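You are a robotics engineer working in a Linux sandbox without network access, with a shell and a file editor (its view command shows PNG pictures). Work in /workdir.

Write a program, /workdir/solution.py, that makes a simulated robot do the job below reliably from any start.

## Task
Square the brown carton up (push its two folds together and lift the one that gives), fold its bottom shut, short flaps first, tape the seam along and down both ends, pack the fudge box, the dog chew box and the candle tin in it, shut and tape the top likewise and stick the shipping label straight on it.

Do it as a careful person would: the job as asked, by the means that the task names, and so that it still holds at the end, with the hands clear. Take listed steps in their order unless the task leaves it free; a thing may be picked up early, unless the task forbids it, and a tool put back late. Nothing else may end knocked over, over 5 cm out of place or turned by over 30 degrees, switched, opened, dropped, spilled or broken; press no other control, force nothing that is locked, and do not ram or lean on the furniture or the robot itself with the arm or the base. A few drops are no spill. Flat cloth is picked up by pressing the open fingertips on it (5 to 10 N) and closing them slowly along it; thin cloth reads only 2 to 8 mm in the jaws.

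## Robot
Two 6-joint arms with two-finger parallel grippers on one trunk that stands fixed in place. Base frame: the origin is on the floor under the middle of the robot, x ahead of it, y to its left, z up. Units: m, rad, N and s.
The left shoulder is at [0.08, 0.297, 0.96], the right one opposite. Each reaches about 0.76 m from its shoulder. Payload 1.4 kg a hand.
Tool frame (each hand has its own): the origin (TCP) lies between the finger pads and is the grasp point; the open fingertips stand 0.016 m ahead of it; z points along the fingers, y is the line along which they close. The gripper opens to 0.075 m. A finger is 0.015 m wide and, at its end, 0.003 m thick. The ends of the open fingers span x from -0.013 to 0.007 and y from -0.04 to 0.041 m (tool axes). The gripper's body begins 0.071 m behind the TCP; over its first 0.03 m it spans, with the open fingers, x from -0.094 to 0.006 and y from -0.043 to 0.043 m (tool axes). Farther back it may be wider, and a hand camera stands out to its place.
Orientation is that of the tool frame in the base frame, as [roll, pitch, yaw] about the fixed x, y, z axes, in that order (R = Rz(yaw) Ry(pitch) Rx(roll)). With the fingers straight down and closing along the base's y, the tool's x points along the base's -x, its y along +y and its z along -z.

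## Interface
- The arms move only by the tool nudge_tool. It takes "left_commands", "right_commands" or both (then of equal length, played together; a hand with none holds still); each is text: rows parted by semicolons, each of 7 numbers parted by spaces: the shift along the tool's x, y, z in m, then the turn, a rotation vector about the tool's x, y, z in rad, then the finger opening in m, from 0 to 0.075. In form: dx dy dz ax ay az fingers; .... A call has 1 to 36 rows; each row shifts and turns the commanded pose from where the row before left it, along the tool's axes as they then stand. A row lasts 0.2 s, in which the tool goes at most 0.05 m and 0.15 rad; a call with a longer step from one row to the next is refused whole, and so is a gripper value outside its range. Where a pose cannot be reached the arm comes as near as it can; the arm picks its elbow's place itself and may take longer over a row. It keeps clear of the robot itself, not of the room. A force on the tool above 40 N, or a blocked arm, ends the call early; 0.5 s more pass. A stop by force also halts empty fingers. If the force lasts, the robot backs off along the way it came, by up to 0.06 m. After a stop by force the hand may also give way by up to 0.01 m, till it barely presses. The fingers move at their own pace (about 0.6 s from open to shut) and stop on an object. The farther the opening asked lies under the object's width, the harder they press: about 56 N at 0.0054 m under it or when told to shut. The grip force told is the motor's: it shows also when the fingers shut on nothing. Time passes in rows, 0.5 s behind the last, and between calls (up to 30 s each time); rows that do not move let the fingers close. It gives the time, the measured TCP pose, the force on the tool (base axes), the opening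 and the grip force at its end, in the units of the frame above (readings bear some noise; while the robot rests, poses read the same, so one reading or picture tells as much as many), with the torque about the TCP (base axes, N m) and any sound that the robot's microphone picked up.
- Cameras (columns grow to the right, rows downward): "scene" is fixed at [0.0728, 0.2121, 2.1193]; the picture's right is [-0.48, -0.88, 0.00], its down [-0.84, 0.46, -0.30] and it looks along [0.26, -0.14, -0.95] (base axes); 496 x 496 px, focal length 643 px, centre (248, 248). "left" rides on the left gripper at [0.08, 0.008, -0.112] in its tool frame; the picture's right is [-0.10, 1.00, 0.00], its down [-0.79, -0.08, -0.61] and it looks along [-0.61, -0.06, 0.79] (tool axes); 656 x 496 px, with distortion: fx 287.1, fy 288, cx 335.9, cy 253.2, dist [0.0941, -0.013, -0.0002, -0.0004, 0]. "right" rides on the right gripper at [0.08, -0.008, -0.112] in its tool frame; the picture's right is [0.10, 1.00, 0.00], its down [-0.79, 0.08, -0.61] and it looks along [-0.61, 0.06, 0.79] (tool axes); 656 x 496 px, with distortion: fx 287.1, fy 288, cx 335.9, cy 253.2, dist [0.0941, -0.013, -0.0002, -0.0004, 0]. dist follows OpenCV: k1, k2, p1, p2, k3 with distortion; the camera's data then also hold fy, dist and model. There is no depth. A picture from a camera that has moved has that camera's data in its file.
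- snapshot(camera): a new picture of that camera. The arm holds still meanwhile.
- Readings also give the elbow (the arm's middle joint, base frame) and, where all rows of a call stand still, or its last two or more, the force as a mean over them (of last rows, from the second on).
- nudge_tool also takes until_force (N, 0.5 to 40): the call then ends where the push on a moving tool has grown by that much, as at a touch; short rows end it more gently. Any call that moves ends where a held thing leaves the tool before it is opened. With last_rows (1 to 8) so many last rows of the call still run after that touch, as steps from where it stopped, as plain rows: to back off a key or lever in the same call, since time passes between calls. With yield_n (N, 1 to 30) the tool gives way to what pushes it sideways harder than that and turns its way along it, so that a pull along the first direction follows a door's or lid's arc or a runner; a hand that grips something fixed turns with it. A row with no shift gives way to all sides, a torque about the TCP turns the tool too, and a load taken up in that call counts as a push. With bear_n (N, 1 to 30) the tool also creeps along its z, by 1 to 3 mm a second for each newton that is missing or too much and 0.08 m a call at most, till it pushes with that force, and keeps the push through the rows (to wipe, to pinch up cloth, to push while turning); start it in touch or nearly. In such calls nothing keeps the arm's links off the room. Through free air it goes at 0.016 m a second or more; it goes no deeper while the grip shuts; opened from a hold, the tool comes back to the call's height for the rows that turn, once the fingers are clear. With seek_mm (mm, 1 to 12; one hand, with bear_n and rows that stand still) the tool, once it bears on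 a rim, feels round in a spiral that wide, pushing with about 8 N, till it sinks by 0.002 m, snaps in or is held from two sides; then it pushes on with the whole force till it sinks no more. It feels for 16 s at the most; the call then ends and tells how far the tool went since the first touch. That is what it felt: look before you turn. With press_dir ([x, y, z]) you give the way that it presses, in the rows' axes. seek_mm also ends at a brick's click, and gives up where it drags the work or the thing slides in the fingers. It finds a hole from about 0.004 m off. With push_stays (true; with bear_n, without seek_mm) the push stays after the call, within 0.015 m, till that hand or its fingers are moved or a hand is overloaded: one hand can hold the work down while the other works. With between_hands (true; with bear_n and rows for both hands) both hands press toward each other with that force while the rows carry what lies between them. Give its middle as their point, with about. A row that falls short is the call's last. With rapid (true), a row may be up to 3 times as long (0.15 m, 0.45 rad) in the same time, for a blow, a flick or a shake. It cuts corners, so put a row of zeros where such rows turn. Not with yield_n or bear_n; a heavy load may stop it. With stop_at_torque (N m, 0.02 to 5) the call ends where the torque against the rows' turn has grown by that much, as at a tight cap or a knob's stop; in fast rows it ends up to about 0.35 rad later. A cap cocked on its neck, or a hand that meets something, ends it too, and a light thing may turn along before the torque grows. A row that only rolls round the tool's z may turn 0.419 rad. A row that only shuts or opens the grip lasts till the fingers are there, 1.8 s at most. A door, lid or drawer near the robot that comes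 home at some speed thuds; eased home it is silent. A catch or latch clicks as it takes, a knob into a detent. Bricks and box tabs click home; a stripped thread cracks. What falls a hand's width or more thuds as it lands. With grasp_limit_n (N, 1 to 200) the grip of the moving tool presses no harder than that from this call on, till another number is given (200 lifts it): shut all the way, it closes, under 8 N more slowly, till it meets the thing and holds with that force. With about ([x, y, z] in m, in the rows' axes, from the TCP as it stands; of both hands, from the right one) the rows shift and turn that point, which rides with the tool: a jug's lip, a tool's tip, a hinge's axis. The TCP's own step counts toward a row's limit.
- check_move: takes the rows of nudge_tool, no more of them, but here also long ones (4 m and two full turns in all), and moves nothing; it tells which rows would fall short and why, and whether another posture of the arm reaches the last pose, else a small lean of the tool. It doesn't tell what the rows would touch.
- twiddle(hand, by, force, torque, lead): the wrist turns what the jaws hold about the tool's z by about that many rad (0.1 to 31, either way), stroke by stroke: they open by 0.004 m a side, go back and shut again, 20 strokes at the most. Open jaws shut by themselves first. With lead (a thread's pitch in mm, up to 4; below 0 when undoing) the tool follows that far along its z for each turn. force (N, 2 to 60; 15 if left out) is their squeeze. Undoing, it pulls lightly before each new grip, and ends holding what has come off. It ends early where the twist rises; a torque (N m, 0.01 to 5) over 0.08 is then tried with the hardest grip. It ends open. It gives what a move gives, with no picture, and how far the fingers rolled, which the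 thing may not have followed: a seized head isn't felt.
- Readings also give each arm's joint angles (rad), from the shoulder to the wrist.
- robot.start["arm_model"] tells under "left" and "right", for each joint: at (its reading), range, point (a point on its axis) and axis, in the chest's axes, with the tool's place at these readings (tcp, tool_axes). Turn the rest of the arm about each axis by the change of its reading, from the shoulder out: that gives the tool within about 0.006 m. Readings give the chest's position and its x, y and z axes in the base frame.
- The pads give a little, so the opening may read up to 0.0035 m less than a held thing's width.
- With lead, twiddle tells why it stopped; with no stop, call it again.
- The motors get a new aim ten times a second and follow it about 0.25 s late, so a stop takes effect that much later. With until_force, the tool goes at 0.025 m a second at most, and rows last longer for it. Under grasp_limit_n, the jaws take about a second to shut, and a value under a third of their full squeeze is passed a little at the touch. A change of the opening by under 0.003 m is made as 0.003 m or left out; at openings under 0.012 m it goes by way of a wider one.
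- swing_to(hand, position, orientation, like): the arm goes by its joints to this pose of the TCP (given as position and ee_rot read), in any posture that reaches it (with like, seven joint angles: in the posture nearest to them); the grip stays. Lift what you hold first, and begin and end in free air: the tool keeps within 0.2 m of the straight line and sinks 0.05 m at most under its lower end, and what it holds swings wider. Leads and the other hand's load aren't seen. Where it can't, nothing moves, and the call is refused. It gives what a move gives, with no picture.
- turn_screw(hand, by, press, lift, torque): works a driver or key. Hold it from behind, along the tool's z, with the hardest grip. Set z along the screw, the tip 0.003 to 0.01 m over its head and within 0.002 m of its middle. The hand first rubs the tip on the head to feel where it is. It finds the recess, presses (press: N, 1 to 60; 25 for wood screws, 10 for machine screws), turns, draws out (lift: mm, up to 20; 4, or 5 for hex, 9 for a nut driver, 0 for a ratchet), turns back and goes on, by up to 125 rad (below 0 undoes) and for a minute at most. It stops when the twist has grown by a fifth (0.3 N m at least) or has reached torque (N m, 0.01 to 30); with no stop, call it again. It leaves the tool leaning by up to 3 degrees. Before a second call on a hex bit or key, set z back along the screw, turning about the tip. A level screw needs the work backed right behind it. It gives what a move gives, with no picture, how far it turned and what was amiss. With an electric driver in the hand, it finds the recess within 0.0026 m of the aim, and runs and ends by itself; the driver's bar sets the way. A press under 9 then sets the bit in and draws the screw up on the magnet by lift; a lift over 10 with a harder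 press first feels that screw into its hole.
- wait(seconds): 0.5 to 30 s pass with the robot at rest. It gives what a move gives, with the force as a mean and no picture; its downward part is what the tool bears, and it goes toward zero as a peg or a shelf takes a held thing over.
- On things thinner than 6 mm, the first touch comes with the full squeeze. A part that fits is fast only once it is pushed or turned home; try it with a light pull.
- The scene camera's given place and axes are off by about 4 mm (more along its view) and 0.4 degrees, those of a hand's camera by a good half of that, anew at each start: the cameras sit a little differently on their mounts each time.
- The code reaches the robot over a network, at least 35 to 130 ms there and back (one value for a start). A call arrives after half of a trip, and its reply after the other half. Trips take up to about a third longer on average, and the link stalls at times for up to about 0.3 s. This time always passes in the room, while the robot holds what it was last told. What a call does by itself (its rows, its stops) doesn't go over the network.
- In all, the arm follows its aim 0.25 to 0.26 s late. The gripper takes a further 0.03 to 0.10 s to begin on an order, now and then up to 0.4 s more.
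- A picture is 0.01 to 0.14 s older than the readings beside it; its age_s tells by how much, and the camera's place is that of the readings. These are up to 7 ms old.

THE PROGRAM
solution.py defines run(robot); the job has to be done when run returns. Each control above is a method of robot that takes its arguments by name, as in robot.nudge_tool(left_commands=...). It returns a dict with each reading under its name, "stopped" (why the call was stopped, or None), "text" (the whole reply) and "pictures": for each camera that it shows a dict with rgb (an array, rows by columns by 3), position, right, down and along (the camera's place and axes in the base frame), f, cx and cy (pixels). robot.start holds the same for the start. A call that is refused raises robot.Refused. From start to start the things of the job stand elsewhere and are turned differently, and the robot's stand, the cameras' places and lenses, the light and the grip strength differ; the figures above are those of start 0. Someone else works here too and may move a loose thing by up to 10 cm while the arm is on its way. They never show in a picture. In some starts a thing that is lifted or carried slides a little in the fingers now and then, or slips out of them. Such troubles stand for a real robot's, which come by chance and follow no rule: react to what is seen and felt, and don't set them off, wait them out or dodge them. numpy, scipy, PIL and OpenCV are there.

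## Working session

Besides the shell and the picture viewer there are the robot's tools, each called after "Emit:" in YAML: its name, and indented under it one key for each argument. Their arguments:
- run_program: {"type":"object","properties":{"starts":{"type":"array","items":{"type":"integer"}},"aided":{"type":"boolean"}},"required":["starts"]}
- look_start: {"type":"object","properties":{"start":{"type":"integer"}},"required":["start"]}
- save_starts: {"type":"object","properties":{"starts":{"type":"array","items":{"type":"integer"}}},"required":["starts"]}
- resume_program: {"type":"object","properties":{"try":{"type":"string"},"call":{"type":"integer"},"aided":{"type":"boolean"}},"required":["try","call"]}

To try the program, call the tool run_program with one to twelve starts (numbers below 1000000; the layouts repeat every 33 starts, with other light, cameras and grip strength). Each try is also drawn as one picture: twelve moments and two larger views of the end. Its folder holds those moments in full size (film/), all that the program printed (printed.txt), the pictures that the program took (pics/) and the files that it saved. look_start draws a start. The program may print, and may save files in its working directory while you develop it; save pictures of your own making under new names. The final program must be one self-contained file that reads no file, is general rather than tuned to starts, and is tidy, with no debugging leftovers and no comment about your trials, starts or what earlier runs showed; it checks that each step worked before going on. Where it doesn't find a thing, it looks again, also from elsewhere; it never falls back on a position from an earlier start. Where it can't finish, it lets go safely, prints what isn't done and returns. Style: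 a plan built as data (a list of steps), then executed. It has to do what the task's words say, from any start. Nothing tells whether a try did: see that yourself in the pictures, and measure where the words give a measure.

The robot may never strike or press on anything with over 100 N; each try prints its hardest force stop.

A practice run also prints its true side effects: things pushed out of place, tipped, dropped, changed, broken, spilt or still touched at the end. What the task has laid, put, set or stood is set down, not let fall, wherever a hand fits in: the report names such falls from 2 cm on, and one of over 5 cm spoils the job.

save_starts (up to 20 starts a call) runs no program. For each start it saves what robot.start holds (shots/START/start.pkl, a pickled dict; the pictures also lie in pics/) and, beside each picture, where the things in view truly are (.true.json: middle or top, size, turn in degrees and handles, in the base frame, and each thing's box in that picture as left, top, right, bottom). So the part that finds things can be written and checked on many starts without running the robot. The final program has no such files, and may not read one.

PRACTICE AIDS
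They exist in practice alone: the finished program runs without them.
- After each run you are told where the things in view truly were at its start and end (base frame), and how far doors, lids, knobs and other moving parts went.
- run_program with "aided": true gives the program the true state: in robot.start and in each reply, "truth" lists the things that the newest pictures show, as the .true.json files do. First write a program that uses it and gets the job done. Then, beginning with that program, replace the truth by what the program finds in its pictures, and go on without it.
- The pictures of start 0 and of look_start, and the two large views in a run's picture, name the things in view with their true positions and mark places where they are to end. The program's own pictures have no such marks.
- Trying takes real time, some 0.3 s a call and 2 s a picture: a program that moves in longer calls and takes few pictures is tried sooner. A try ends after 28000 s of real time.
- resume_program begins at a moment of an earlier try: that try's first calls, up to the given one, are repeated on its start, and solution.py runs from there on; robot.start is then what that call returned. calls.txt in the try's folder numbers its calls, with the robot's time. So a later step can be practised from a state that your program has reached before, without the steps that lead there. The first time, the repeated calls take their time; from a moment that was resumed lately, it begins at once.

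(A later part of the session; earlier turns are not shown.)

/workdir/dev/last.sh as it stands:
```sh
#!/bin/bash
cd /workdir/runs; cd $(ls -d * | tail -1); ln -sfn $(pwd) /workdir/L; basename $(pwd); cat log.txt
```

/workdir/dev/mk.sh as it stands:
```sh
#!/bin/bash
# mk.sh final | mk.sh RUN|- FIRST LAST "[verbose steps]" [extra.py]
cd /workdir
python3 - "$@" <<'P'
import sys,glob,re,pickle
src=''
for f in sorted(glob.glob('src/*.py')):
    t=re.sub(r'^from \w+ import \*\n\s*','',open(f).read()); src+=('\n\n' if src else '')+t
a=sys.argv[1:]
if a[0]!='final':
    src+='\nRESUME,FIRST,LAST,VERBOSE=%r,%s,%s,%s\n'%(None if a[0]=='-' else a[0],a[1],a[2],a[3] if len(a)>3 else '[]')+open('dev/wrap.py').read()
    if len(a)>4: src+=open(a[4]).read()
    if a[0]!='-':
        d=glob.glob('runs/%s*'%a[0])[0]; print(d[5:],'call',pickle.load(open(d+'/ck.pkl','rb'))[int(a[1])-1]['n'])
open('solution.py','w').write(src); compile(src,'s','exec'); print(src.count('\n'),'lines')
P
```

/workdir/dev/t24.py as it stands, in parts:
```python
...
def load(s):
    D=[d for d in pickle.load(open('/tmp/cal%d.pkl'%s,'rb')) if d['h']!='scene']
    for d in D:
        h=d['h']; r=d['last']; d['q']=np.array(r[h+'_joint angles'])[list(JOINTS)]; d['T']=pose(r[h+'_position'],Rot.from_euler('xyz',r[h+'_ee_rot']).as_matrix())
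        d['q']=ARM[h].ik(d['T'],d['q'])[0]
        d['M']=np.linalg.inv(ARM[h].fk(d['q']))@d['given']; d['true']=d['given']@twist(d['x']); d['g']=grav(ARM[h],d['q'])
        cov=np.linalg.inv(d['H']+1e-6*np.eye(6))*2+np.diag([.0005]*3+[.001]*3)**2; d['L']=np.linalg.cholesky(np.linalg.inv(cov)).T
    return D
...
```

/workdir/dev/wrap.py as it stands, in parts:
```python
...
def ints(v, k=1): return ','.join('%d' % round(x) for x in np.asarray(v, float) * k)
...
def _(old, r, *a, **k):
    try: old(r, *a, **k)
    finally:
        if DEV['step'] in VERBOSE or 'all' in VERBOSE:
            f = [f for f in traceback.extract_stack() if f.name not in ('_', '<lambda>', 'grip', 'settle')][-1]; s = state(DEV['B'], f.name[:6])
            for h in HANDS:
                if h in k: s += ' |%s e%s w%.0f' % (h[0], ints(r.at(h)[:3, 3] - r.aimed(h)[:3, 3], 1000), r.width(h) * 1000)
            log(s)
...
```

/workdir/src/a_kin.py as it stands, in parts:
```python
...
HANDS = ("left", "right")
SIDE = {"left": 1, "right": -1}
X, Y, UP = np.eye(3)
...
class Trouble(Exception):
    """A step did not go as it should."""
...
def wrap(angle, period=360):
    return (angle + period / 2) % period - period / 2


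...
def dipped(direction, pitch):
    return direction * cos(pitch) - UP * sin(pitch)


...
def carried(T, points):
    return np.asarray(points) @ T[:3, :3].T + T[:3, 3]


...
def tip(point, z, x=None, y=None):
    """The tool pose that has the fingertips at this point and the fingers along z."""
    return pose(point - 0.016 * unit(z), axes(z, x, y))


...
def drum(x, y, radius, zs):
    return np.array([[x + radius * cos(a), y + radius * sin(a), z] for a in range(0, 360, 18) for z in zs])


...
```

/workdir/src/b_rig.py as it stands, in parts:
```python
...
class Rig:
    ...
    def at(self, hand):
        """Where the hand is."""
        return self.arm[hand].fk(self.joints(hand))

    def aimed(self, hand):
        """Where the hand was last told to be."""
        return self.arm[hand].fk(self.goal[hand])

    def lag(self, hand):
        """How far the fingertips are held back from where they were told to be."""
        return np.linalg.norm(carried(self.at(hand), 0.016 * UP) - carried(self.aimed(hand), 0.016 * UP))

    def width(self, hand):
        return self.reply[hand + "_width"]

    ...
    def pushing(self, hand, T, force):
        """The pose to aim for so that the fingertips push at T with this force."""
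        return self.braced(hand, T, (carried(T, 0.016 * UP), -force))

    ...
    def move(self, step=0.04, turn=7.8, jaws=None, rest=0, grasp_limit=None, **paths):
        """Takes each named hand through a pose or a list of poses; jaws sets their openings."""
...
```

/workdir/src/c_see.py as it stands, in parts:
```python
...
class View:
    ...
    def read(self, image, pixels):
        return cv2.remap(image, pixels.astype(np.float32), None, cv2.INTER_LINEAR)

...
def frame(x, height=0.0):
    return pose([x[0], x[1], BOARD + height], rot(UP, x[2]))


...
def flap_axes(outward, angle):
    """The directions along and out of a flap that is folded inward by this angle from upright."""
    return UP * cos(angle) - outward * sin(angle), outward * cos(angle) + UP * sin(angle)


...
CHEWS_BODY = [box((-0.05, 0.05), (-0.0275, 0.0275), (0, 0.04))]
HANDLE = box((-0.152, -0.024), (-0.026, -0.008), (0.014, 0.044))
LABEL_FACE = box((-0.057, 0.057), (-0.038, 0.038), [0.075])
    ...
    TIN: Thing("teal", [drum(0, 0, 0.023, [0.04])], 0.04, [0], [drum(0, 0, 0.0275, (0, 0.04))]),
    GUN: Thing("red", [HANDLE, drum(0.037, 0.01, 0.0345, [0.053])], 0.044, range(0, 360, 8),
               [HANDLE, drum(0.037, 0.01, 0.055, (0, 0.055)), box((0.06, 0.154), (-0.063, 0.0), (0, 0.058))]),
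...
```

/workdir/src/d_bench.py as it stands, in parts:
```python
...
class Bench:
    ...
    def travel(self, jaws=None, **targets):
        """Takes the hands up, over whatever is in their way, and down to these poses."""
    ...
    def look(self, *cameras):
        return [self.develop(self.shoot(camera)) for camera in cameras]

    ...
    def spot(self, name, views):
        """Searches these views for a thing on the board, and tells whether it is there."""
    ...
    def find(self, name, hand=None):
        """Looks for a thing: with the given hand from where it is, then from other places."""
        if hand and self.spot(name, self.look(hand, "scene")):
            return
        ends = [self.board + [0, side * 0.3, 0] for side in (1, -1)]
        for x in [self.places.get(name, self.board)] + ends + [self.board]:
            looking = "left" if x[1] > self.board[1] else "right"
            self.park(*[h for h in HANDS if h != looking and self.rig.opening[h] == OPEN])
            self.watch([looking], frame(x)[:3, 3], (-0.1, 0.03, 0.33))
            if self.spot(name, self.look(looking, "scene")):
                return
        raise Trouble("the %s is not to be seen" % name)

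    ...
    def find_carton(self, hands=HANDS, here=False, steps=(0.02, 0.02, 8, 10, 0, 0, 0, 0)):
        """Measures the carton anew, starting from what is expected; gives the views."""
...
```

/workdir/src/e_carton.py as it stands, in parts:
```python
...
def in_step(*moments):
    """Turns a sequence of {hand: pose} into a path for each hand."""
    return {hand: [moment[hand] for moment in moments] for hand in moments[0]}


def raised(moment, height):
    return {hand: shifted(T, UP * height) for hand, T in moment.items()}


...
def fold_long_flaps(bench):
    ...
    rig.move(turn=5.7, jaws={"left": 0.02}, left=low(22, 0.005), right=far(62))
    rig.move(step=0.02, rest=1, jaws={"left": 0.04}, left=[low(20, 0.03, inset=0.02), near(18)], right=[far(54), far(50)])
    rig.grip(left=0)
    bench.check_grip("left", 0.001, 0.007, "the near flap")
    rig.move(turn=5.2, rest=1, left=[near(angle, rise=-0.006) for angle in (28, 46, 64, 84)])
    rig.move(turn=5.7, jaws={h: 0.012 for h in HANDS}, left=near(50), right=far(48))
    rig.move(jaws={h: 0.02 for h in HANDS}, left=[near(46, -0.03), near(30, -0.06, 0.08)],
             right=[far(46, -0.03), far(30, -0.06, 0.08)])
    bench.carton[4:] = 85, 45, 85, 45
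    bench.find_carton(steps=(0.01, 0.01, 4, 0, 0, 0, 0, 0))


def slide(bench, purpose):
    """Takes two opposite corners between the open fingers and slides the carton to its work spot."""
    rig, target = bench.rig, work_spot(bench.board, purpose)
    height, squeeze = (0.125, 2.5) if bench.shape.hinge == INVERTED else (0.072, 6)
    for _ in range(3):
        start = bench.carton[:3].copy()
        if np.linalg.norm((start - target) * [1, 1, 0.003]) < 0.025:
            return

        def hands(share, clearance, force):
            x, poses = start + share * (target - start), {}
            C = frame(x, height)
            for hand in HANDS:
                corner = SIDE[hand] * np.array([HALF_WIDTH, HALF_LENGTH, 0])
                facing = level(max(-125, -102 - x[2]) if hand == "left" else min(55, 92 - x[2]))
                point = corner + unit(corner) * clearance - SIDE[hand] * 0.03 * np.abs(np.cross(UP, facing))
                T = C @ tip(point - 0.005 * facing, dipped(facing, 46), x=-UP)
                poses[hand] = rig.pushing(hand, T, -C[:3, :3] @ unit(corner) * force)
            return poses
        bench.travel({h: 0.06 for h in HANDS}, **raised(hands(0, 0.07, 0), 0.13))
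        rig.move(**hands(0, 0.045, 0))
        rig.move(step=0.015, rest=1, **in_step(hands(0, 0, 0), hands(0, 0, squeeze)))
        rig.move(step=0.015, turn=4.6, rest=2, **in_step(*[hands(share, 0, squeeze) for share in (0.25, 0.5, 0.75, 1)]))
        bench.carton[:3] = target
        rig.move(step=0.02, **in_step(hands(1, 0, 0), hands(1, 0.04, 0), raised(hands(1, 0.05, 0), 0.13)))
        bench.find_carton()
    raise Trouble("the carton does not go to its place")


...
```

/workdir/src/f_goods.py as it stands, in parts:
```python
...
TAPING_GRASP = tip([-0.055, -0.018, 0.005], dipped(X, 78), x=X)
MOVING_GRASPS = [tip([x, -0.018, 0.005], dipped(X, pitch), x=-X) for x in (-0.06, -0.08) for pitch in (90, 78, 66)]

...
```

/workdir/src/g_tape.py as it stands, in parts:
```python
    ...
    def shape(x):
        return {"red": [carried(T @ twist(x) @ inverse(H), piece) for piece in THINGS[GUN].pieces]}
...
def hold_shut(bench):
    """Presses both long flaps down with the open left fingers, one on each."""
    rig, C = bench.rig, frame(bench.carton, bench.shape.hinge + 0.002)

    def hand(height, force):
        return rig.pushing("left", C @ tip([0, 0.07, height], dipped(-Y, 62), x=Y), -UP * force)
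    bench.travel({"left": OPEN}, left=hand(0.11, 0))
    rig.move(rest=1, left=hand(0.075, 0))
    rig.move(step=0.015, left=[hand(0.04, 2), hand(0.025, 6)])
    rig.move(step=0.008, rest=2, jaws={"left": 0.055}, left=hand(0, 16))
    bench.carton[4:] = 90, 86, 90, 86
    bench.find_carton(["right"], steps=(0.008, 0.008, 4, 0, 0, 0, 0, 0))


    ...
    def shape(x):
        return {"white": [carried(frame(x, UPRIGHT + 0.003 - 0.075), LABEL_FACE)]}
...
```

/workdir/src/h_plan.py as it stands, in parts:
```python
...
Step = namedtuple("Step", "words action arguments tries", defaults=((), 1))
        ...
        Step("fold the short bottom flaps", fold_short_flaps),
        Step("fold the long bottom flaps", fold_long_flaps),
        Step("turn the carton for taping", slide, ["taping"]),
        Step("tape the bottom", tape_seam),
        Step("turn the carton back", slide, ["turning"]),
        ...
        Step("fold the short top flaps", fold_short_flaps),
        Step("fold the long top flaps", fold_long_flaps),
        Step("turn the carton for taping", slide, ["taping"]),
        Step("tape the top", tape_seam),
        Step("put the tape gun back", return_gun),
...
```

```bash
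cd /workdir; python3 - <<'E'
p='src/c_see.py'; s=open(p).read()
s=s.replace("(-0.026, -0.008), (0.014, 0.044))","(-0.0275, -0.0065), (0.014, 0.044))").replace("drum(0.037, 0.01, 0.0345,","drum(0.037, 0.01, 0.036,")
open(p,'w').write(s)
p='src/d_bench.py'; s=open(p).read()
s=s.replace('''        if hand and self.spot(name, self.look(hand, "scene")):''','''        if hand and self.spot(name, self.look(hand)):''')
s=s.replace('''            if self.spot(name, self.look(looking, "scene")):
                return''','''            if self.spot(name, self.look(looking)) or self.spot(name, self.look("scene")):
                return''')
open(p,'w').write(s)
E
dev/mk.sh 084 8 10 "[8,9,10]"
```

```text
084_start11 call 105
1663 lines
```

Emit:
resume_program:
  try: "084_start11"
  call: 105
  aided: true

```text
start 11: the program ran to its end; ended at 273 s after 35 calls; force stops 0; side effects: parcel back bottom is still touched; parcel gun is still touched; picture: runs/085_start11/film.png
truly, at the start (base frame, m): brown carton middle [0.425, -0.005, 0.75], turned -90.0 degrees; fudge box middle [0.31, 0.24, 0.766], turned -86.0 degrees; brown carton inside top [0.38, -0.005, 0.836], turned -90.0 degrees; dog chew box middle [0.418, 0.236, 0.768], turned -146.0 degrees; candle tin middle [0.315, -0.355, 0.768], turned -90.0 degrees; shipping label middle [0.545, 0.26, 0.823], turned -90.0 degrees; brown carton left bottom flap middle [0.335, 0.03, 0.757], turned to 0.0 degrees (shut 90.0, open 0.0); brown carton back bottom flap middle [0.331, -0.175, 0.76], turned to 0.0 degrees (shut 90.0, open 0.0); brown carton front bottom flap middle [0.331, -0.005, 0.75], turned to 0.0 degrees (shut 90.0, open 0.0); brown carton left wall middle [0.425, 0.03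, 0.757], turned to 2.0 degrees (shut 90.0, open 0.0); label feeder middle [0.571, 0.26, 0.785], turned -90.0 degrees; brown carton right bottom flap middle [0.335, -0.21, 0.753], turned to -0.0 degrees (shut 90.0, open 0.0); brown carton back wall middle [0.425, -0.175, 0.76], turned to 178.0 degrees (shut 90.0, open 0.0); brown carton left top flap middle [0.515, 0.03, 0.757], turned to 0.0 degrees (shut 90.0, open 0.0); grey packing board middle [0.45, -0.09, 0.744], turned -90.0 degrees; brown carton right wall middle [0.425, -0.21, 0.753], turned to 2.0 degrees (shut 90.0, open 0.0)
truly, at the end (base frame, m): brown carton middle [0.347, -0.108, 0.885], turned -90.0 degrees; fudge box middle [0.31, 0.24, 0.766], turned -86.0 degrees; dog chew box middle [0.412, 0.27, 0.768], turned -174.0 degrees; candle tin middle [0.315, -0.355, 0.768], turned -90.0 degrees; shipping label middle [0.545, 0.26, 0.823], turned -90.0 degrees; brown carton back bottom flap middle [0.503, -0.106, 0.975], turned to 23.7 degrees (shut 90.0, open 0.0); red tape gun middle [0.461, -0.206, 1.079], turned -126.0 degrees; brown carton left bottom flap middle [0.434, -0.028, 0.935], turned to 85.3 degrees (shut 90.0, open 0.0); brown carton front bottom flap middle [0.373, -0.108, 0.969], turned to 37.8 degrees (shut 90.0, open 0.0); brown carton back wall middle [0.52, -0.106, 0.885], turned to 89.4 degrees (shut 90.0, open 0.0); brown carton left wall middle [0.434, 0.015, 0.885], turned to 90.6 degrees (shut 90.0, open 0.0); brown carton right bottom flap middle [0.433, -0.186, 0.934], turned to 87.0 degrees (shut 90.0, open 0.0); brown carton right wall middle [0.433, -0.229, 0.884], turned to 90.6 degrees (shut 90.0, open 0.0); brown carton left top flap middle [0.434, 0.015, 0.795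], turned to 0.0 degrees (shut 90.0, open 0.0); brown carton front top flap middle [0.347, -0.107, 0.791], turned to 0.3 degrees (shut 90.0, open 0.0); grey packing board middle [0.45, -0.09, 0.744], turned -90.0 degrees
truly, parts that move: brown carton left bottom flap turns from 90 (shut) to 0 (open) degrees: 0 at the start, 0 to 111.5 on the way, 85.3 at the end; brown carton back bottom flap turns from 90 (shut) to 0 (open) degrees: 0 at the start, 0 to 78.2 on the way, 23.7 at the end; brown carton front bottom flap turns from 90 (shut) to 0 (open) degrees: 0 at the start, -0.8 to 78.2 on the way, 37.8 at the end; brown carton left wall turns from 90 (shut) to 0 (open) degrees: 2 at the start, 2 to 92.1 on the way, 90.6 at the end; brown carton right bottom flap turns from 90 (shut) to 0 (open) degrees: -0 at the start, -0 to 117 on the way, 87 at the end; brown carton back wall turns from 90 (shut) to 0 (open) degrees: 178 at the start, 87.9 to 178 on the way, 89.4 at the end; brown carton left top flap turns from 90 (shut) to 0 (open) degrees: 0 at the start, 0 to 0 on the way, 0 at the end; brown carton right wall turns from 90 (shut) to 0 (open) degrees: 2 at the start, 2 to 92.1 on the way, 90.6 at the end
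Stopped, since a move was cut short: stopped in row 10 (left hand): the arm was blocked; the commanded pose is now the measured one. Not done: tape the bottom; turn the carton back; turn the carton over; pack the fudge box; pack the dog chew box; pack the candle tin; fold the short top flaps; fold the long top flaps; turn the carton for taping; tape the top; put the tape gun back; stick the label on; clear the hands.
```

```bash
cd /workdir; dev/last.sh
```

```text
085_start11
== 8 tape the bottom
   106 travel C[385,-181,884 y-37 t90] G[439,-466,777 y10 t0] L[545,260,823 y-90 t0] Fu[310,240,766 y-86 t0] Do[412,270,768 y-174 t0] Ti[315,-355,768 y-90 t0] bb=38 fb=36 lb=86 rb=86 bt=1 ft=0 lt=0 rt=0 W=90 |r e6,-2,3 w55
  #0 tap 437,-473,10 s0.95 d0.4 err -1,-6,0
   108 pick |r e4,1,11 w55
   109 pick G[440,-465,777 y10 t0] |r e1,1,9 w22
   110 carry G[430,-464,777 y43 t0] |r e0,-2,10 w22
   111 carry |r e0,-4,11 w55
   112 carry |r e0,0,-7 w55
  #1 tap 428,-471,43 s0.91 d0.5 err 0,-6,0
  carry tape gun 428,-468,44
   114 travel |l e3,-2,3 w75
   115 hold_s |l e3,-1,-2 w75
   116 hold_s C[375,-203,884 y-33 t90] bb=39 fb=76 lb=89 rb=89 bt=0 ft=4 |l e11,-6,23 w75
   117 hold_s C[370,-220,884 y-29 t90] fb=39 lb=91 rb=86 bt=-1 |l e25,-16,60 w55
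   118 travel ft=2 |r e2,-2,-8 w75
  #2 carton 409,-147,61,88,87,84,90,85 s0.34 d0.4 err 1,0,0,-1,-4,45,4,46
   123 travel |r e4,-1,2 w55
  #3 tap 430,-471,44 s0.72 d0.3 err 1,-6,0
   125 pick |r e2,0,1 w55
   126 pick G[431,-465,777 y44 t0] |r e2,0,0 w22
   127 take_g G[424,-470,906 y44 t4] |r e-6,-4,-17 w22
   128 take_g G[478,-400,1052 y107 t90] |r e-1,-3,-31 w22
  take_gun -1,1,-5,3,-24,9 s0.73
   131 roll G[640,-270,1011 y145 t92] |r e4,-5,-25 w22
   132 roll C[370,-221,884 y-29 t90] G[615,-256,1009 y149 t91] bb=38 |r e30,-25,-24 w22
   133 roll G[614,-253,1027 y148 t91] |r e29,-22,-21 w22
   134 roll C[370,-220,884 y-29 t90] G[612,-253,1036 y149 t91] |r e32,-24,-28 w22
   135 roll G[607,-248,1056 y148 t91] |r e32,-22,-24 w22
   136 roll C[370,-221,884 y-29 t90] G[596,-244,1063 y154 t89] |r e21,-14,-20 w22
   137 roll G[565,-238,1071 y-71 t87] |r e12,-12,-21 w22
   138 roll C[358,-219,884 y-33 t90] G[489,-188,1079 y-53 t88] bb=33 rb=99 ft=1 |r e3,-2,-15 w22
   139 tape_s C[345,-174,884 y-52 t90] G[482,-188,1074 y-94 t87] bb=26 fb=38 lb=86 rb=102 |l e14,6,14 w56
  TROUBLE a move was cut short: stopped in row 10 (left hand): the arm was blocked; the commanded pose is now the measured one
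   140 tape_s C[347,-108,885 y-90 t90] G[461,-206,1079 y-126 t66] bb=24 lb=85 rb=87 ft=0 W=91 |l e0,0,0 w3
   140 END t273 cpu2
```

```bash
cd /workdir/dev; grep -n "def hold" -A28 p1.py | cut -c1-220; cat mont.py | head -30; ls ../L
```

```text
56:def hold0(g,h,front):
57-    P=front*[1,1,0]+[-.003,S[h]*.07,BOARD+.246]; T=pose(P,Rn(h))
58-    g.move(**{h:[shifted(T,[-.012,S[h]*.05,.085]),shifted(T,[-.01,0,.06]),T]},grip={h:.06},rest=1)
59-    g.jaws(**{h:0}); state(g,'hold')
60-def letgo(g,h):
61-    g.jaws(**{h:.04}); C=g.cmd[h]
62-    g.move(**{h:[shifted(C,[-.01,0,.06]),shifted(C,[-.03,S[h]*.2,.08])]})
63-def fold(g,h,c):
64-    def at(th,r=.068):
65-        o=Y*S[h]; R=axes(-o*np.sin(40*D2R)-UP*np.cos(40*D2R),x=o)
66-        return tip(c+o*.12+r*(UP*np.cos(th*D2R)-o*np.sin(th*D2R))+X*np.interp(th,[45,100],[-.062,0]),R)
67-    g.move(**{h:[shifted(at(-30),UP*.06+Y*S[h]*.04),shifted(at(-30),Y*S[h]*.03)]},grip={h:0},rest=1); state(g,'pre')
68-    for ths in ((-15,0),(15,30),(45,60),(75,90),(100,110,120),(135,150)):
69-        g.move(**{h:[at(t) for t in ths]},step=.012); state(g,'th%d'%ths[-1])
70-    flaps(g)
71-    g.move(**{h:[at(110),at(80),shifted(at(40),UP*.04+Y*S[h]*.05)]},step=.02,rest=1); state(g,'out',[])
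72-def release(g,v):
73-    g.move(left=shifted(g.cmd['left'],UP*.14))
74-    g.jaws(right=.04); C=g.cmd['right']; g.move(right=[shifted(C,[-.01,-.02,.06]),shifted(C,[-.07,-.2,.08])]); state(g,'off',[])
75-def short(g,v):
76-    pic(g,'scene','a'); c,u,e=frame(g); c[2]=BOARD+.186; n=-u
77-    def at(h,th,lead,r=.066):
78-        o=n*S[h]; R=axes(-o*np.sin(42*D2R)-UP*np.cos(42*D2R),x=o); t=th*D2R
79-        return tip(c+o*.122+r*(UP*np.cos(t)-o*np.sin(t))-lead*(UP*np.sin(t)+o*np.cos(t)),R)
80-    g.move(**{h:[shifted(at(h,0,-.05),UP*.06),at(h,0,-.03)] for h in HANDS},grip=dict(left=.06,right=.06),rest=1); state(g,'pre')
81-    for ths in ((0,10,20,30,45),(60,75,90,105,120,126)):
82-        g.move(**{h:[at(h,t,min(.022,t*.001)) for t in ths] for h in HANDS},step=.012); state(g,'th%d'%ths[-1])
83-        if abs(TRUTH['brown carton right wall']['now']-90)>14: break
84-    g.wait(18); state(g,'dwell')
--
182:def hold(g,v):
183-    pic(g,'scene','a'); c,u,e=frame(g); c[2]=BOARD+.189; v['c'],v['u']=c,u; press(g,c,u)
184-def press(g,c,u):
185-    RN=axes(lean(u,62),x=-u)
186-    def H(z,F): return push(g,'left',c-u*.07+UP*z,RN,-UP*F)
187-    g.move(left=[H(.11,0),H(.075,0)],grip=dict(left=.075),rest=1)
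188-    g.move(left=[H(.04,2),H(.025,6)],step=.015); g.move(left=H(0,16),grip=dict(left=.055),step=.008,rest=2); state(g,'held',['left'])
189-def wall(g,v):
190-    c,u=v['c'],v['u']; P=roller(g,v); t=-u; fw=np.cross(UP,u)
191-    def go(tag,*pts,step=.008): g.move(right=[P(*p) for p in pts],step=step,rest=1); gstate(g,v,tag)
192-    go('pre',(-.17,-.055,-20),step=.02)
193-    go('press',(-.135,-.055,-20),(-.135,-.055,-20,-5))
194-    go('up',(-.135,-.035,-20,-5))
195-    go('up',(-.135,-.015,-18,-5))
196-    go('up',(-.135,-.003,-15,-5))
197-    go('edge',(-.131,.008,-10,-3,3))
198-    go('on',(-.122,.0125,-5,-1,5),(-.11,.0125,0,0,5),step=.006)
199-    go('on',(-.05,.0125,5,0,5))
200-def tape(g,v):
201-    c,u=v['c'],v['u']; P=roller(g,v); t=-u; fw=np.cross(UP,u)
202-    def go(tag,*pts,step=.008): g.move(right=[P(*p) for p in pts],step=step,rest=1); gstate(g,v,tag)
203-    d=hd(80); RL=axes(lean(-d,33),x=d); p=c+fw*.062+t*.05
204-    g.move(left=[shifted(g.at('left'),UP*.03),tip(p+UP*.04,RL)],grip=dict(left=.055)); g.move(left=push(g,'left',p,RL,-UP*11),grip=dict(left=0),step=.012,rest=1); state(g,'side',['left'])
205-    go('top',(.03,.0125,15,-.5,5),(.08,.0125,38,-.5,5)); pic(g,'scene','top')
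206-def end(g,v):
207-    c,u=v['c'],v['u']; P=roller(g,v); t=-u
208-    def go(tag,*pts,step=.008): g.move(right=[P(*p) for p in pts],step=step,rest=1); gstate(g,v,tag)
209-    go('top',(.11,.0125,44,0,5),step=.007); go('top',(.122,.0125,48,0,4),(.14,.010,52,0,2.5),step=.005)
210-    go('edge',(.14,-.008,52,0,0),(.135,-.012,52,5,0),step=.008)
--
335:def hold2(g,v):
336-    c,u=upright(g); c[2]=BOARD+.1065; v['c'],v['u']=c,u; press(g,c,u)
337-def wall2(g,v): wall(g,v)
338-def tape2(g,v): tape(g,v)
339-def end2(g,v):
340-    c,u=upright(g); c[2]=BOARD+.1065; v['c'],v['u']=c,u; end(g,v)
341-def gunhome(g,v):
342-    g.move(left=[shifted(g.cmd['left'],UP*.08),pose([.35,.25,1.0],DOWN)])
343-    gunback(g,v); pic(g,'scene','look')
344-    G=gunpose(); H=gripf(90,-.06,-1); G0=v['G0']
345-    g.move(right=[shifted(G@H,UP*.1),shifted(G@H,UP*.05)]); g.move(right=G@H,step=.015)
346-    g.jaws(right=0)
347-    g.move(right=[shifted(G@H,UP*.02),shifted(G0@H,UP*.02),G0@H],step=.015,turn=.08); state(g,'turned',['right'])
348-    g.jaws(right=.055); g.move(right=shifted(g.cmd['right'],UP*.15)); state(g,'home',[]); log(G0[:3,3])
349-
350-STAGES+=[gun2,hold2,wall2,tape2,end2,gunhome]
#!/usr/bin/env python3
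# usage: mont.py out cols scale file...   (file may end with :x0,y0,x1,y1 crop and @180)
import sys,os
from PIL import Image, ImageDraw
out,cols,scale=sys.argv[1],int(sys.argv[2]),float(sys.argv[3])
ims=[]
for f in sys.argv[4:]:
    flip=f.endswith('@180'); f=f.replace('@180','')
    crop=None
    if ':' in f: f,c=f.split(':'); crop=tuple(map(int,c.split(',')))
    f=sorted(__import__('glob').glob(f))[0]; im=Image.open(f).convert('RGB')
    if crop: im=im.crop(crop)
    if flip: im=im.rotate(180)
    im=im.resize((int(im.width*scale),int(im.height*scale)),Image.LANCZOS)
    d=ImageDraw.Draw(im); d.rectangle((0,0,90,11),fill='black'); d.text((1,0),os.path.basename(f)[:-4],fill='yellow')
    ims.append(im)
w=max(i.width for i in ims);h=max(i.height for i in ims)
W=Image.new('RGB',(w*cols,h*((len(ims)+cols-1)//cols)))
for k,i in enumerate(ims): W.paste(i,(w*(k%cols),h*(k//cols)))
W.save('/workdir/v/'+out+'.png')
107r.png
113r.png
119l.png
120r.png
121s.png
124r.png
129r.png
130s.png
calls.txt
ck.pkl
film
film.png
log.txt
looks.pkl
pics
printed.txt
solution.py
```

```bash
cd /workdir; python3 - <<'E'
p='src/e_carton.py'; s=open(p).read()
s=s.replace('''def slide(bench, purpose):''','''def press_long_flaps(bench):
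    """Presses both long flaps flat, so that they stay low enough for one hand to hold them."""
    rig, C = bench.rig, frame(bench.carton, bench.shape.hinge)

    def hands(angle, force=0.0, away=0.0):
        poses = {}
        for hand in HANDS:
            side = SIDE[hand]
            along, out = flap_axes(-side * X, angle)
            T = C @ tip(side * np.array([-0.087, 0.045, 0]) + 0.062 * along + (0.003 + away) * out,
                        dipped(-side * Y, 50), x=side * Y)
            poses[hand] = rig.pushing(hand, T, -C[:3, :3] @ out * force)
        return poses
    bench.travel({h: 0 for h in HANDS}, **raised(hands(35, away=0.025), 0.06))
    rig.move(**hands(35, away=0.02))
    rig.move(step=0.012, rest=2, **in_step(hands(40), hands(55, 2), hands(70, 5), hands(85, 9), hands(98, 12)))
    flat = max(rig.fingertips(hand)[2] for hand in HANDS) < C[2, 3] + 0.012
    rig.move(step=0.02, **in_step(hands(90), hands(70), hands(50, away=0.005), raised(hands(45, away=0.015), 0.04)))
    bench.carton[[5, 7]] = 50
    bench.find_carton(steps=(0.01, 0.01, 4, 0, 0, 0, 0, 0))
    if not flat:
        raise Trouble("the long flaps do not go flat")


def slide(bench, purpose):''')
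s=s.replace("bench.carton[4:] = 85, 45, 85, 45","bench.carton[4:] = 86, 38, 86, 38")
open(p,'w').write(s)
p='src/b_rig.py'; s=open(p).read()
s=s.replace('''    def lag(self, hand):
        """How far the fingertips are held back from where they were told to be."""
        return np.linalg.norm(carried(self.at(hand), 0.016 * UP) - carried(self.aimed(hand), 0.016 * UP))
''','''    def fingertips(self, hand):
        return carried(self.at(hand), 0.016 * UP)

    def lag(self, hand):
        """How far the fingertips are held back from where they were told to be."""
        return np.linalg.norm(self.fingertips(hand) - carried(self.aimed(hand), 0.016 * UP))
''')
open(p,'w').write(s)
p='src/f_goods.py'; s=open(p).read()
s=s.replace("MOVING_GRASPS = [tip([x, -0.018, 0.005]","MOVING_GRASPS = [tip([x, -0.018, 0.014]")
open(p,'w').write(s)
p='src/g_tape.py'; s=open(p).read()
s=s.replace('''    bench.carton[4:] = 90, 86, 90, 86
''','''    if rig.fingertips("left")[2] > C[2, 3] + 0.012:
        raise Trouble("the long flaps do not go flat")
    bench.carton[4:] = 90, 86, 90, 86
''')
open(p,'w').write(s)
p='src/h_plan.py'; s=open(p).read()
s=s.replace('''        Step("fold the long bottom flaps", fold_long_flaps),
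''','''        Step("fold the long bottom flaps", fold_long_flaps),
        Step("press them flat", press_long_flaps),
''').replace('''        Step("fold the long top flaps", fold_long_flaps),
''','''        Step("fold the long top flaps", fold_long_flaps),
        Step("press them flat", press_long_flaps),
''')
open(p,'w').write(s)
p='dev/wrap.py'; s=open(p).read()
s=s.replace("""ints(r.at(h)[:3, 3] - r.aimed(h)[:3, 3], 1000), r.width(h) * 1000)""","""ints(r.at(h)[:3, 3] - r.aimed(h)[:3, 3], 1000), r.width(h) * 1000) + ' z%.0f' % (r.fingertips(h)[2] * 1000)""")
open(p,'w').write(s)
E
dev/mk.sh 084 7 11 "[7,9,10,11]"
```

```text
084_start11 call 96
1694 lines
```

Emit:
resume_program:
  try: "084_start11"
  call: 96
  aided: true

```text
start 11: the program ran to its end; ended at 389 s after 96 calls; force stops 0; side effects: none; picture: runs/086_start11/film.png
truly, at the start (base frame, m): brown carton middle [0.425, -0.005, 0.75], turned -90.0 degrees; fudge box middle [0.31, 0.24, 0.766], turned -86.0 degrees; brown carton inside top [0.38, -0.005, 0.836], turned -90.0 degrees; dog chew box middle [0.418, 0.236, 0.768], turned -146.0 degrees; candle tin middle [0.315, -0.355, 0.768], turned -90.0 degrees; shipping label middle [0.545, 0.26, 0.823], turned -90.0 degrees; brown carton left bottom flap middle [0.335, 0.03, 0.757], turned to 0.0 degrees (shut 90.0, open 0.0); brown carton back bottom flap middle [0.331, -0.175, 0.76], turned to 0.0 degrees (shut 90.0, open 0.0); brown carton front bottom flap middle [0.331, -0.005, 0.75], turned to 0.0 degrees (shut 90.0, open 0.0); brown carton left wall middle [0.425, 0.03, 0.757], turned to 2.0 degrees (shut 90.0, open 0.0); label feeder middle [0.571, 0.26, 0.785], turned -90.0 degrees; brown carton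 right bottom flap middle [0.335, -0.21, 0.753], turned to -0.0 degrees (shut 90.0, open 0.0); brown carton back wall middle [0.425, -0.175, 0.76], turned to 178.0 degrees (shut 90.0, open 0.0); brown carton left top flap middle [0.515, 0.03, 0.757], turned to 0.0 degrees (shut 90.0, open 0.0); grey packing board middle [0.45, -0.09, 0.744], turned -90.0 degrees; brown carton right wall middle [0.425, -0.21, 0.753], turned to 2.0 degrees (shut 90.0, open 0.0)
truly, at the end (base frame, m): brown carton middle [0.501, -0.052, 0.8], turned -85.0 degrees; fudge box middle [0.31, 0.24, 0.766], turned -86.0 degrees; dog chew box middle [0.412, 0.27, 0.768], turned -174.0 degrees; candle tin middle [0.315, -0.355, 0.768], turned -90.0 degrees; shipping label middle [0.545, 0.26, 0.823], turned -90.0 degrees; brown carton right top flap middle [0.426, -0.181, 0.89], turned to -0.0 degrees (shut 90.0, open 0.0); brown carton left top flap middle [0.404, 0.062, 0.89], turned to 0.0 degrees (shut 90.0, open 0.0); brown carton back top flap middle [0.329, -0.068, 0.894], turned to 0.4 degrees (shut 90.0, open 0.0); brown carton right wall middle [0.426, -0.181, 0.8], turned to 89.8 degrees (shut 90.0, open 0.0); brown carton left wall middle [0.404, 0.062, 0.8], turned to 89.8 degrees (shut 90.0, open 0.0); brown carton front top flap middle [0.501, -0.052, 0.894], turned to 0.6 degrees (shut 90.0, open 0.0); red tape gun middle [0.433, -0.465, 0.777], turned 45.0 degrees; brown carton back wall middle [0.329, -0.068, 0.8], turned to 90.2 degrees (shut 90.0, open 0.0); brown carton right bottom flap middle [0.422, -0.138, 0.754], turned to 89.9 degrees (shut 90.0, open 0.0); brown carton left bottom flap middle [0.408, 0.019, 0.754], turned to 89.9 degrees (shut 90.0, open 0.0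); label feeder middle [0.571, 0.26, 0.785], turned -90.0 degrees
truly, parts that move: brown carton left bottom flap turns from 90 (shut) to 0 (open) degrees: 0 at the start, 0 to 111.5 on the way, 89.9 at the end; brown carton back bottom flap turns from 90 (shut) to 0 (open) degrees: 0 at the start, 0 to 90.3 on the way, 90.2 at the end; brown carton front bottom flap turns from 90 (shut) to 0 (open) degrees: 0 at the start, -0.8 to 90.3 on the way, 90.2 at the end; brown carton left wall turns from 90 (shut) to 0 (open) degrees: 2 at the start, 2 to 92.1 on the way, 89.8 at the end; brown carton right bottom flap turns from 90 (shut) to 0 (open) degrees: -0 at the start, -0 to 117 on the way, 89.9 at the end; brown carton back wall turns from 90 (shut) to 0 (open) degrees: 178 at the start, 87.9 to 178 on the way, 90.2 at the end; brown carton left top flap turns from 90 (shut) to 0 (open) degrees: 0 at the start, 0 to 0 on the way, 0 at the end; brown carton right wall turns from 90 (shut) to 0 (open) degrees: 2 at the start, 2 to 92.1 on the way, 89.8 at the end
```

```bash
cd /workdir; dev/last.sh
```

```text
086_start11
== 7 press them flat
   97 travel C[344,-65,884 y-93 t90] G[439,-466,777 y10 t0] L[545,260,823 y-90 t0] Fu[310,240,766 y-86 t0] Do[412,270,768 y-174 t0] Ti[315,-355,768 y-90 t0] bb=38 fb=38 lb=86 rb=86 bt=1 ft=1 lt=0 rt=0 W=90 |l e2,4,0 w0 z1062 |r e2,-4,1 w0 z1063
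   98 press_ |l e0,4,-3 w0 z996 |r e-1,-1,0 w0 z999
   99 press_ C[350,-65,884 y-93 t90] bb=90 fb=90 lb=90 rb=90 bt=6 ft=-4 |l e22,-22,58 w0 z937 |r e25,20,50 w0 z938
   100 press_ C[344,-65,884 y-93 t90] bb=47 fb=47 lb=87 rb=87 bt=2 ft=0 |l e1,0,-6 w0 z1026 |r e0,-1,-1 w0 z1030
   101 travel |l e-1,-2,-2 w75 z1067 |r e0,-1,-4 w75 z1066
  #0 carton 428,-71,-2,90,84,49,85,46 s0.49 d0.4 err 3,0,0,0,-3,1,-2,-2
   104 END t201 cpu1
== 8 turn the carton for taping
  #1 carton 431,-110,54,89,88,53,85,45 s0.44 d0.6 err 3,-2,-1,-1,2,9,-2,0
   113 END t216 cpu1 C[382,-176,884 y-35 t90] bb=45 fb=45 bt=1
== 9 tape the bottom
   114 travel |r e3,-3,4 w55 z841
  #2 tap 436,-473,10 s0.96 d0.4 err -1,-6,0
   116 pick |r e3,0,2 w55 z764
   117 pick |r e2,0,2 w22 z764
   118 carry G[431,-464,777 y44 t0] |r e2,-1,2 w22 z764
   119 carry |r e1,-1,2 w55 z764
   120 carry |r e-1,1,-3 w55 z839
  #3 tap 428,-471,44 s0.95 d0.4 err -1,-6,0
  carry tape gun 428,-468,44
   122 travel |l e0,-1,2 w75 z1049
   123 hold_s |l e-1,-1,-2 w75 z1010
   124 hold_s bb=66 fb=64 lb=88 rb=88 bt=0 |l e8,-10,24 w75 z961
   125 hold_s C[382,-177,884 y-35 t90] bb=90 fb=90 lb=90 rb=90 bt=1 ft=1 |l e25,-27,62 w54 z936
   126 travel |r e2,-4,-4 w75 z1052
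  #4 carton 428,-110,55,91,91,86,86,86 s0.36 d0.3 err 1,-1,0,1,1,-5,-4,-4
   131 travel |r e2,2,0 w55 z828
  #5 tap 430,-470,44 s0.74 d0.3 err 1,-5,0
   133 pick |r e1,-3,2 w55 z755
   134 pick G[433,-465,777 y44 t0] |r e1,-2,2 w22 z755
   135 take_g G[427,-470,905 y44 t4] |r e-5,-5,-16 w22 z887
   136 take_g G[481,-399,1051 y110 t90] |r e-1,-3,-31 w22 z1110
  take_gun 0,1,-3,3,-13,9 s0.76
   139 roll G[644,-260,1012 y143 t90] |r e3,-6,-26 w22 z1072
   heard 140 rip
   140 roll G[621,-239,1012 y143 t91] |r e29,-26,-18 w22 z1072
   heard 141 rip
   141 roll G[620,-239,1025 y142 t91] |r e29,-26,-20 w22 z1086
   142 roll G[619,-236,1035 y143 t91] |r e32,-25,-27 w22 z1095
   heard 143 rip
   143 roll G[614,-232,1055 y141 t91] |r e33,-25,-23 w22 z1116
   144 roll G[603,-227,1061 y147 t90] |r e21,-16,-21 w22 z1120
   145 roll G[575,-217,1066 y-81 t88] |r e13,-14,-25 w22 z1122
   heard 146 rip
   146 roll G[508,-162,1095 y-34 t90] |r e4,-4,0 w22 z1149
   147 tape_s G[507,-161,1095 y-34 t90] |l e0,0,-1 w55 z976
   148 tape_s |l e20,-25,57 w0 z939
   heard 149 rip, rip, rip, rip, rip, rip
   149 roll G[326,-32,1090 y-35 t90] |r e3,-3,3 w22 z1125
   heard 150 rip
   150 roll G[292,-10,1084 y-36 t89] |r e4,-5,0 w22 z1113
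   151 roll G[247,21,1056 y-36 t88] |r e-3,-3,-25 w22 z1079
   heard 152 rip
   152 roll C[396,-187,884 y-33 t90] G[257,12,1051 y-37 t89] |r e-13,13,-18 w22 z1070
   153 roll G[257,12,1041 y-37 t89] |r e-14,12,-14 w22 z1061
   154 roll G[257,11,1021 y-37 t89] |r e-14,11,-13 w22 z1042
   heard 155 snap
   155 roll G[286,-8,1031 y-36 t89] |r e-16,9,-28 w22 z1066
   156 roll G[305,-27,1133 y-44 t88] |r e-3,-3,-40 w22 z1187
   157 roll G[638,-249,1120 y122 t92] |r e3,0,-31 w22 z1180
   158 tape_s G[639,-249,1119 y122 t92] |l e-1,0,-4 w0 z995
   160 lay_gu G[436,-462,905 y45 t2] |r e-4,-4,-16 w22 z883
   161 lay_gu G[438,-465,795 y45 t1] |r e-4,-4,-15 w22 z773
   162 lay_gu G[433,-465,777 y45 t0] |r e3,-3,7 w22 z755
   163 lay_gu |r e2,-4,7 w55 z756
   164 lay_gu |r e3,0,-4 w55 z834
  #6 tap 432,-473,45 s0.67 d0.3 err 0,-6,0
   167 travel |l e2,-1,-1 w75 z1048 |r e5,-4,-4 w75 z1050
  #7 carton 441,-117,57,89,89,87,89,91 s0.48 d0.4 err 1,0,0,0,-1,-3,-1,1
  tape_cover [1.   1.   0.75]
   170 END t342 cpu3
== 10 turn the carton back
   171 travel |l e-2,-2,0 w60 z1003 |r e2,-1,0 w60 z1002
   172 slide |l e0,0,2 w60 z875 |r e5,-1,1 w60 z874
   173 slide C[398,-188,884 y-32 t90] |l e-3,9,-6 w60 z875 |r e6,-12,-5 w60 z870
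   174 slide C[364,-113,884 y-73 t90] |l e-2,12,-3 w60 z873 |r e5,-14,-7 w60 z871
   175 slide C[363,-111,884 y-75 t90] |l e0,-1,-2 w60 z1001 |r e1,-1,-5 w60 z998
   176 travel |l e2,-2,-1 w75 z1054 |r e2,1,0 w75 z1056
  #9 carton 444,-92,16,89,89,89,91,87 s0.53 d0.4 err 2,-2,1,-1,-1,-1,1,-3
   179 END t357 cpu1
== 11 turn the carton over
   180 travel |l e0,0,2 w45 z1003 |r e2,1,1 w0 z998
   181 turn_o |l e1,3,2 w45 z870 |r e1,-3,0 w0 z867
   182 turn_o C[365,-113,885 y-75 t90] bt=0 |l e7,18,-12 w45 z873 |r e14,-30,-13 w0 z868
   183 turn_o C[367,-114,905 y-75 t89] |l e11,14,-5 w45 z907 |r e15,-29,-25 w0 z886
   184 turn_o C[360,-99,1005 y-77 t92] |l e10,13,-15 w45 z991 |r e15,-28,-22 w0 z995
   185 turn_o C[528,-60,981 y-77 t88] |l e-1,11,-6 w45 z998 |r e15,-28,-22 w0 z995
   186 turn_o C[497,-48,827 y-85 t91] |l e2,11,3 w45 z868 |r e12,-28,-23 w0 z842
   187 turn_o C[501,-51,802 y-85 t90] |l e4,14,2 w45 z829 |r e17,-29,-12 w0 z815
   188 turn_o C[501,-52,800 y-85 t90] |l e0,1,-3 w45 z1018 |r e2,-1,-4 w0 z1014
   189 travel |l e2,-1,1 w75 z1055 |r e5,-1,-2 w75 z1053
  #10 carton 409,-66,4,91,9,1,-1,-1 s0.58 d0.4 err -4,-5,-1,1,9,1,-1,-1
   192 END t388 cpu1
```

```bash
cd /workdir; python3 dev/mont.py a 3 0.8 L/168l.png:130,0,530,330@180 L/169r.png:130,0,530,330@180 L/170s.png:50,50,450,380 L/177l.png:130,0,530,330@180 L/178r.png:130,0,530,330@180 L/179s.png:50,50,450,380; dev/mk.sh 086 12 22 "[12,13,14,15,16,21]"
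```

```text
086_start11 call 192
1694 lines
```

View /workdir/v/a.png

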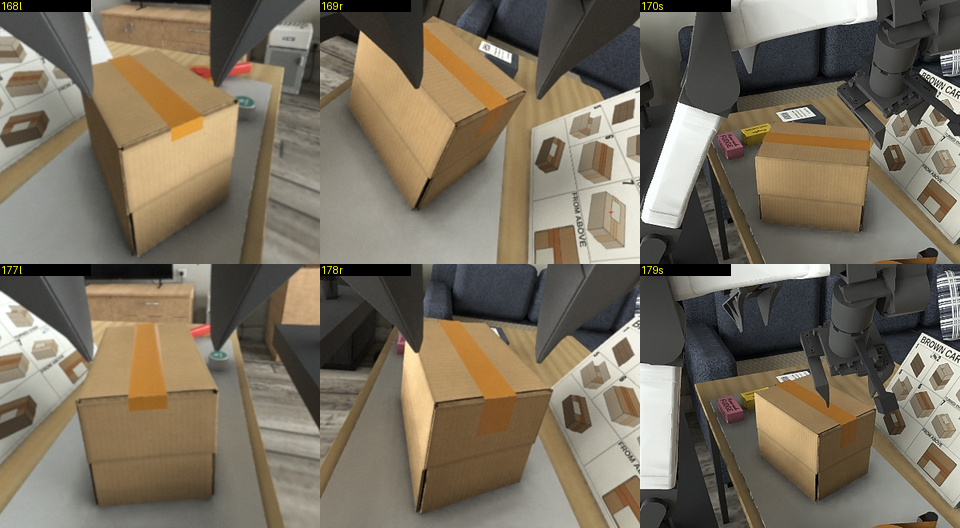

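```bash
cd /workdir; ls runs/082_start11/*.png | head -30 | xargs -n1 basename | tr '\n' ' '; python3 dev/mont.py a 2 2.2 runs/083_start11/076l.png:400,20,656,300@180 runs/083_start11/077r.png:0,0,280,280@180; grep -n "def gstate" -A14 dev/p1.py | cut -c1-250; python3 - <<'E'
import pickle
d=pickle.load(open('/workdir/runs/086_start11/ck.pkl','rb'))[9]
print(d['truth']['red tape gun']); print([k for k in d['truth']])
E
```

```text
002s.png 004l.png 006l.png 008l.png 010l.png 012l.png 014l.png 017r.png 019r.png 021r.png 023r.png 025r.png 027r.png 029s.png 031l.png 032s.png 038l.png 039s.png 041l.png 042r.png 043s.png 055l.png 056r.png 057s.png 067l.png 068r.png 069s.png 076l.png 077r.png 078s.png 141:def gstate(g,v,tag):
142-    c,u=v['c'],v['u']; out=''
143-    for G in truegun(g,v)[::-1]:
144-        p=G[:3,3]+G[:3,:3]@ROLL-c
145-        out+=' (s%d z%d x%d th%.0f)'%(-p@u*1000,p[2]*1000,p@np.cross(UP,u)*1000,np.degrees(np.arctan2(G[:3,0]@u,-G[2,0])))
146-    G=g.at('right')@np.linalg.inv(v['Hm']); tau,q=g.strain('right'); T,J=g.arm['right'].jac(q)
147-    def Jp(p): return J[:3]+np.cross(J[3:].T,p-T[:3,3]).T
148-    tau=tau-Jp(G[:3,3]+G[:3,:3]@COM).T@(-UP*WEIGHT); w=1/np.array([1,1,1,.3,.15,.15])
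149-    F=np.linalg.lstsq(Jp(G[:3,3]+G[:3,:3]@ROLL).T*w[:,None],tau*w,rcond=None)[0]
150-    state(g,tag+out+' F(%.1f %.1f %.1f)'%(-F@u,F[2],F@np.cross(UP,u)),[])
151-COM=np.array([.01,0,0]); WEIGHT=5.
152-def roller(g,v):
153-    c,u=v['c'],v['u']
154-    def P(s,z,th,Fs=0,Fz=0,x=0):
155-        G=gunat(c,u,s,z,th,x); r=G[:3,3]+G[:3,:3]@ROLL; Q=rot(UP,v.get('dyaw',0)*D2R); G=pose(r+Q@(G[:3,3]-r),Q@G[:3,:3])
{'name': 'red tape gun', 'centre': [0.433, -0.465, 0.777], 'size': [0.307, 0.125, 0.058], 'yaw': 45.0, 'tilt': 0, 'foot_top_z': [0.748, 0.806], 'handles': [[0.379, -0.543, 0.777]]}
['brown carton', 'fudge box', 'brown carton inside', 'dog chew box', 'candle tin', 'brown carton left bottom flap', 'brown carton right bottom flap', 'brown carton right wall', 'brown carton left wall', 'brown carton front bottom flap', 'brown carton back bottom flap', 'brown carton right top flap', 'brown carton left top flap', 'brown carton back wall', 'red tape gun', 'label feeder', 'brown carton front top flap', 'brown carton back top flap', 'shipping label', 'grey packing board']
```

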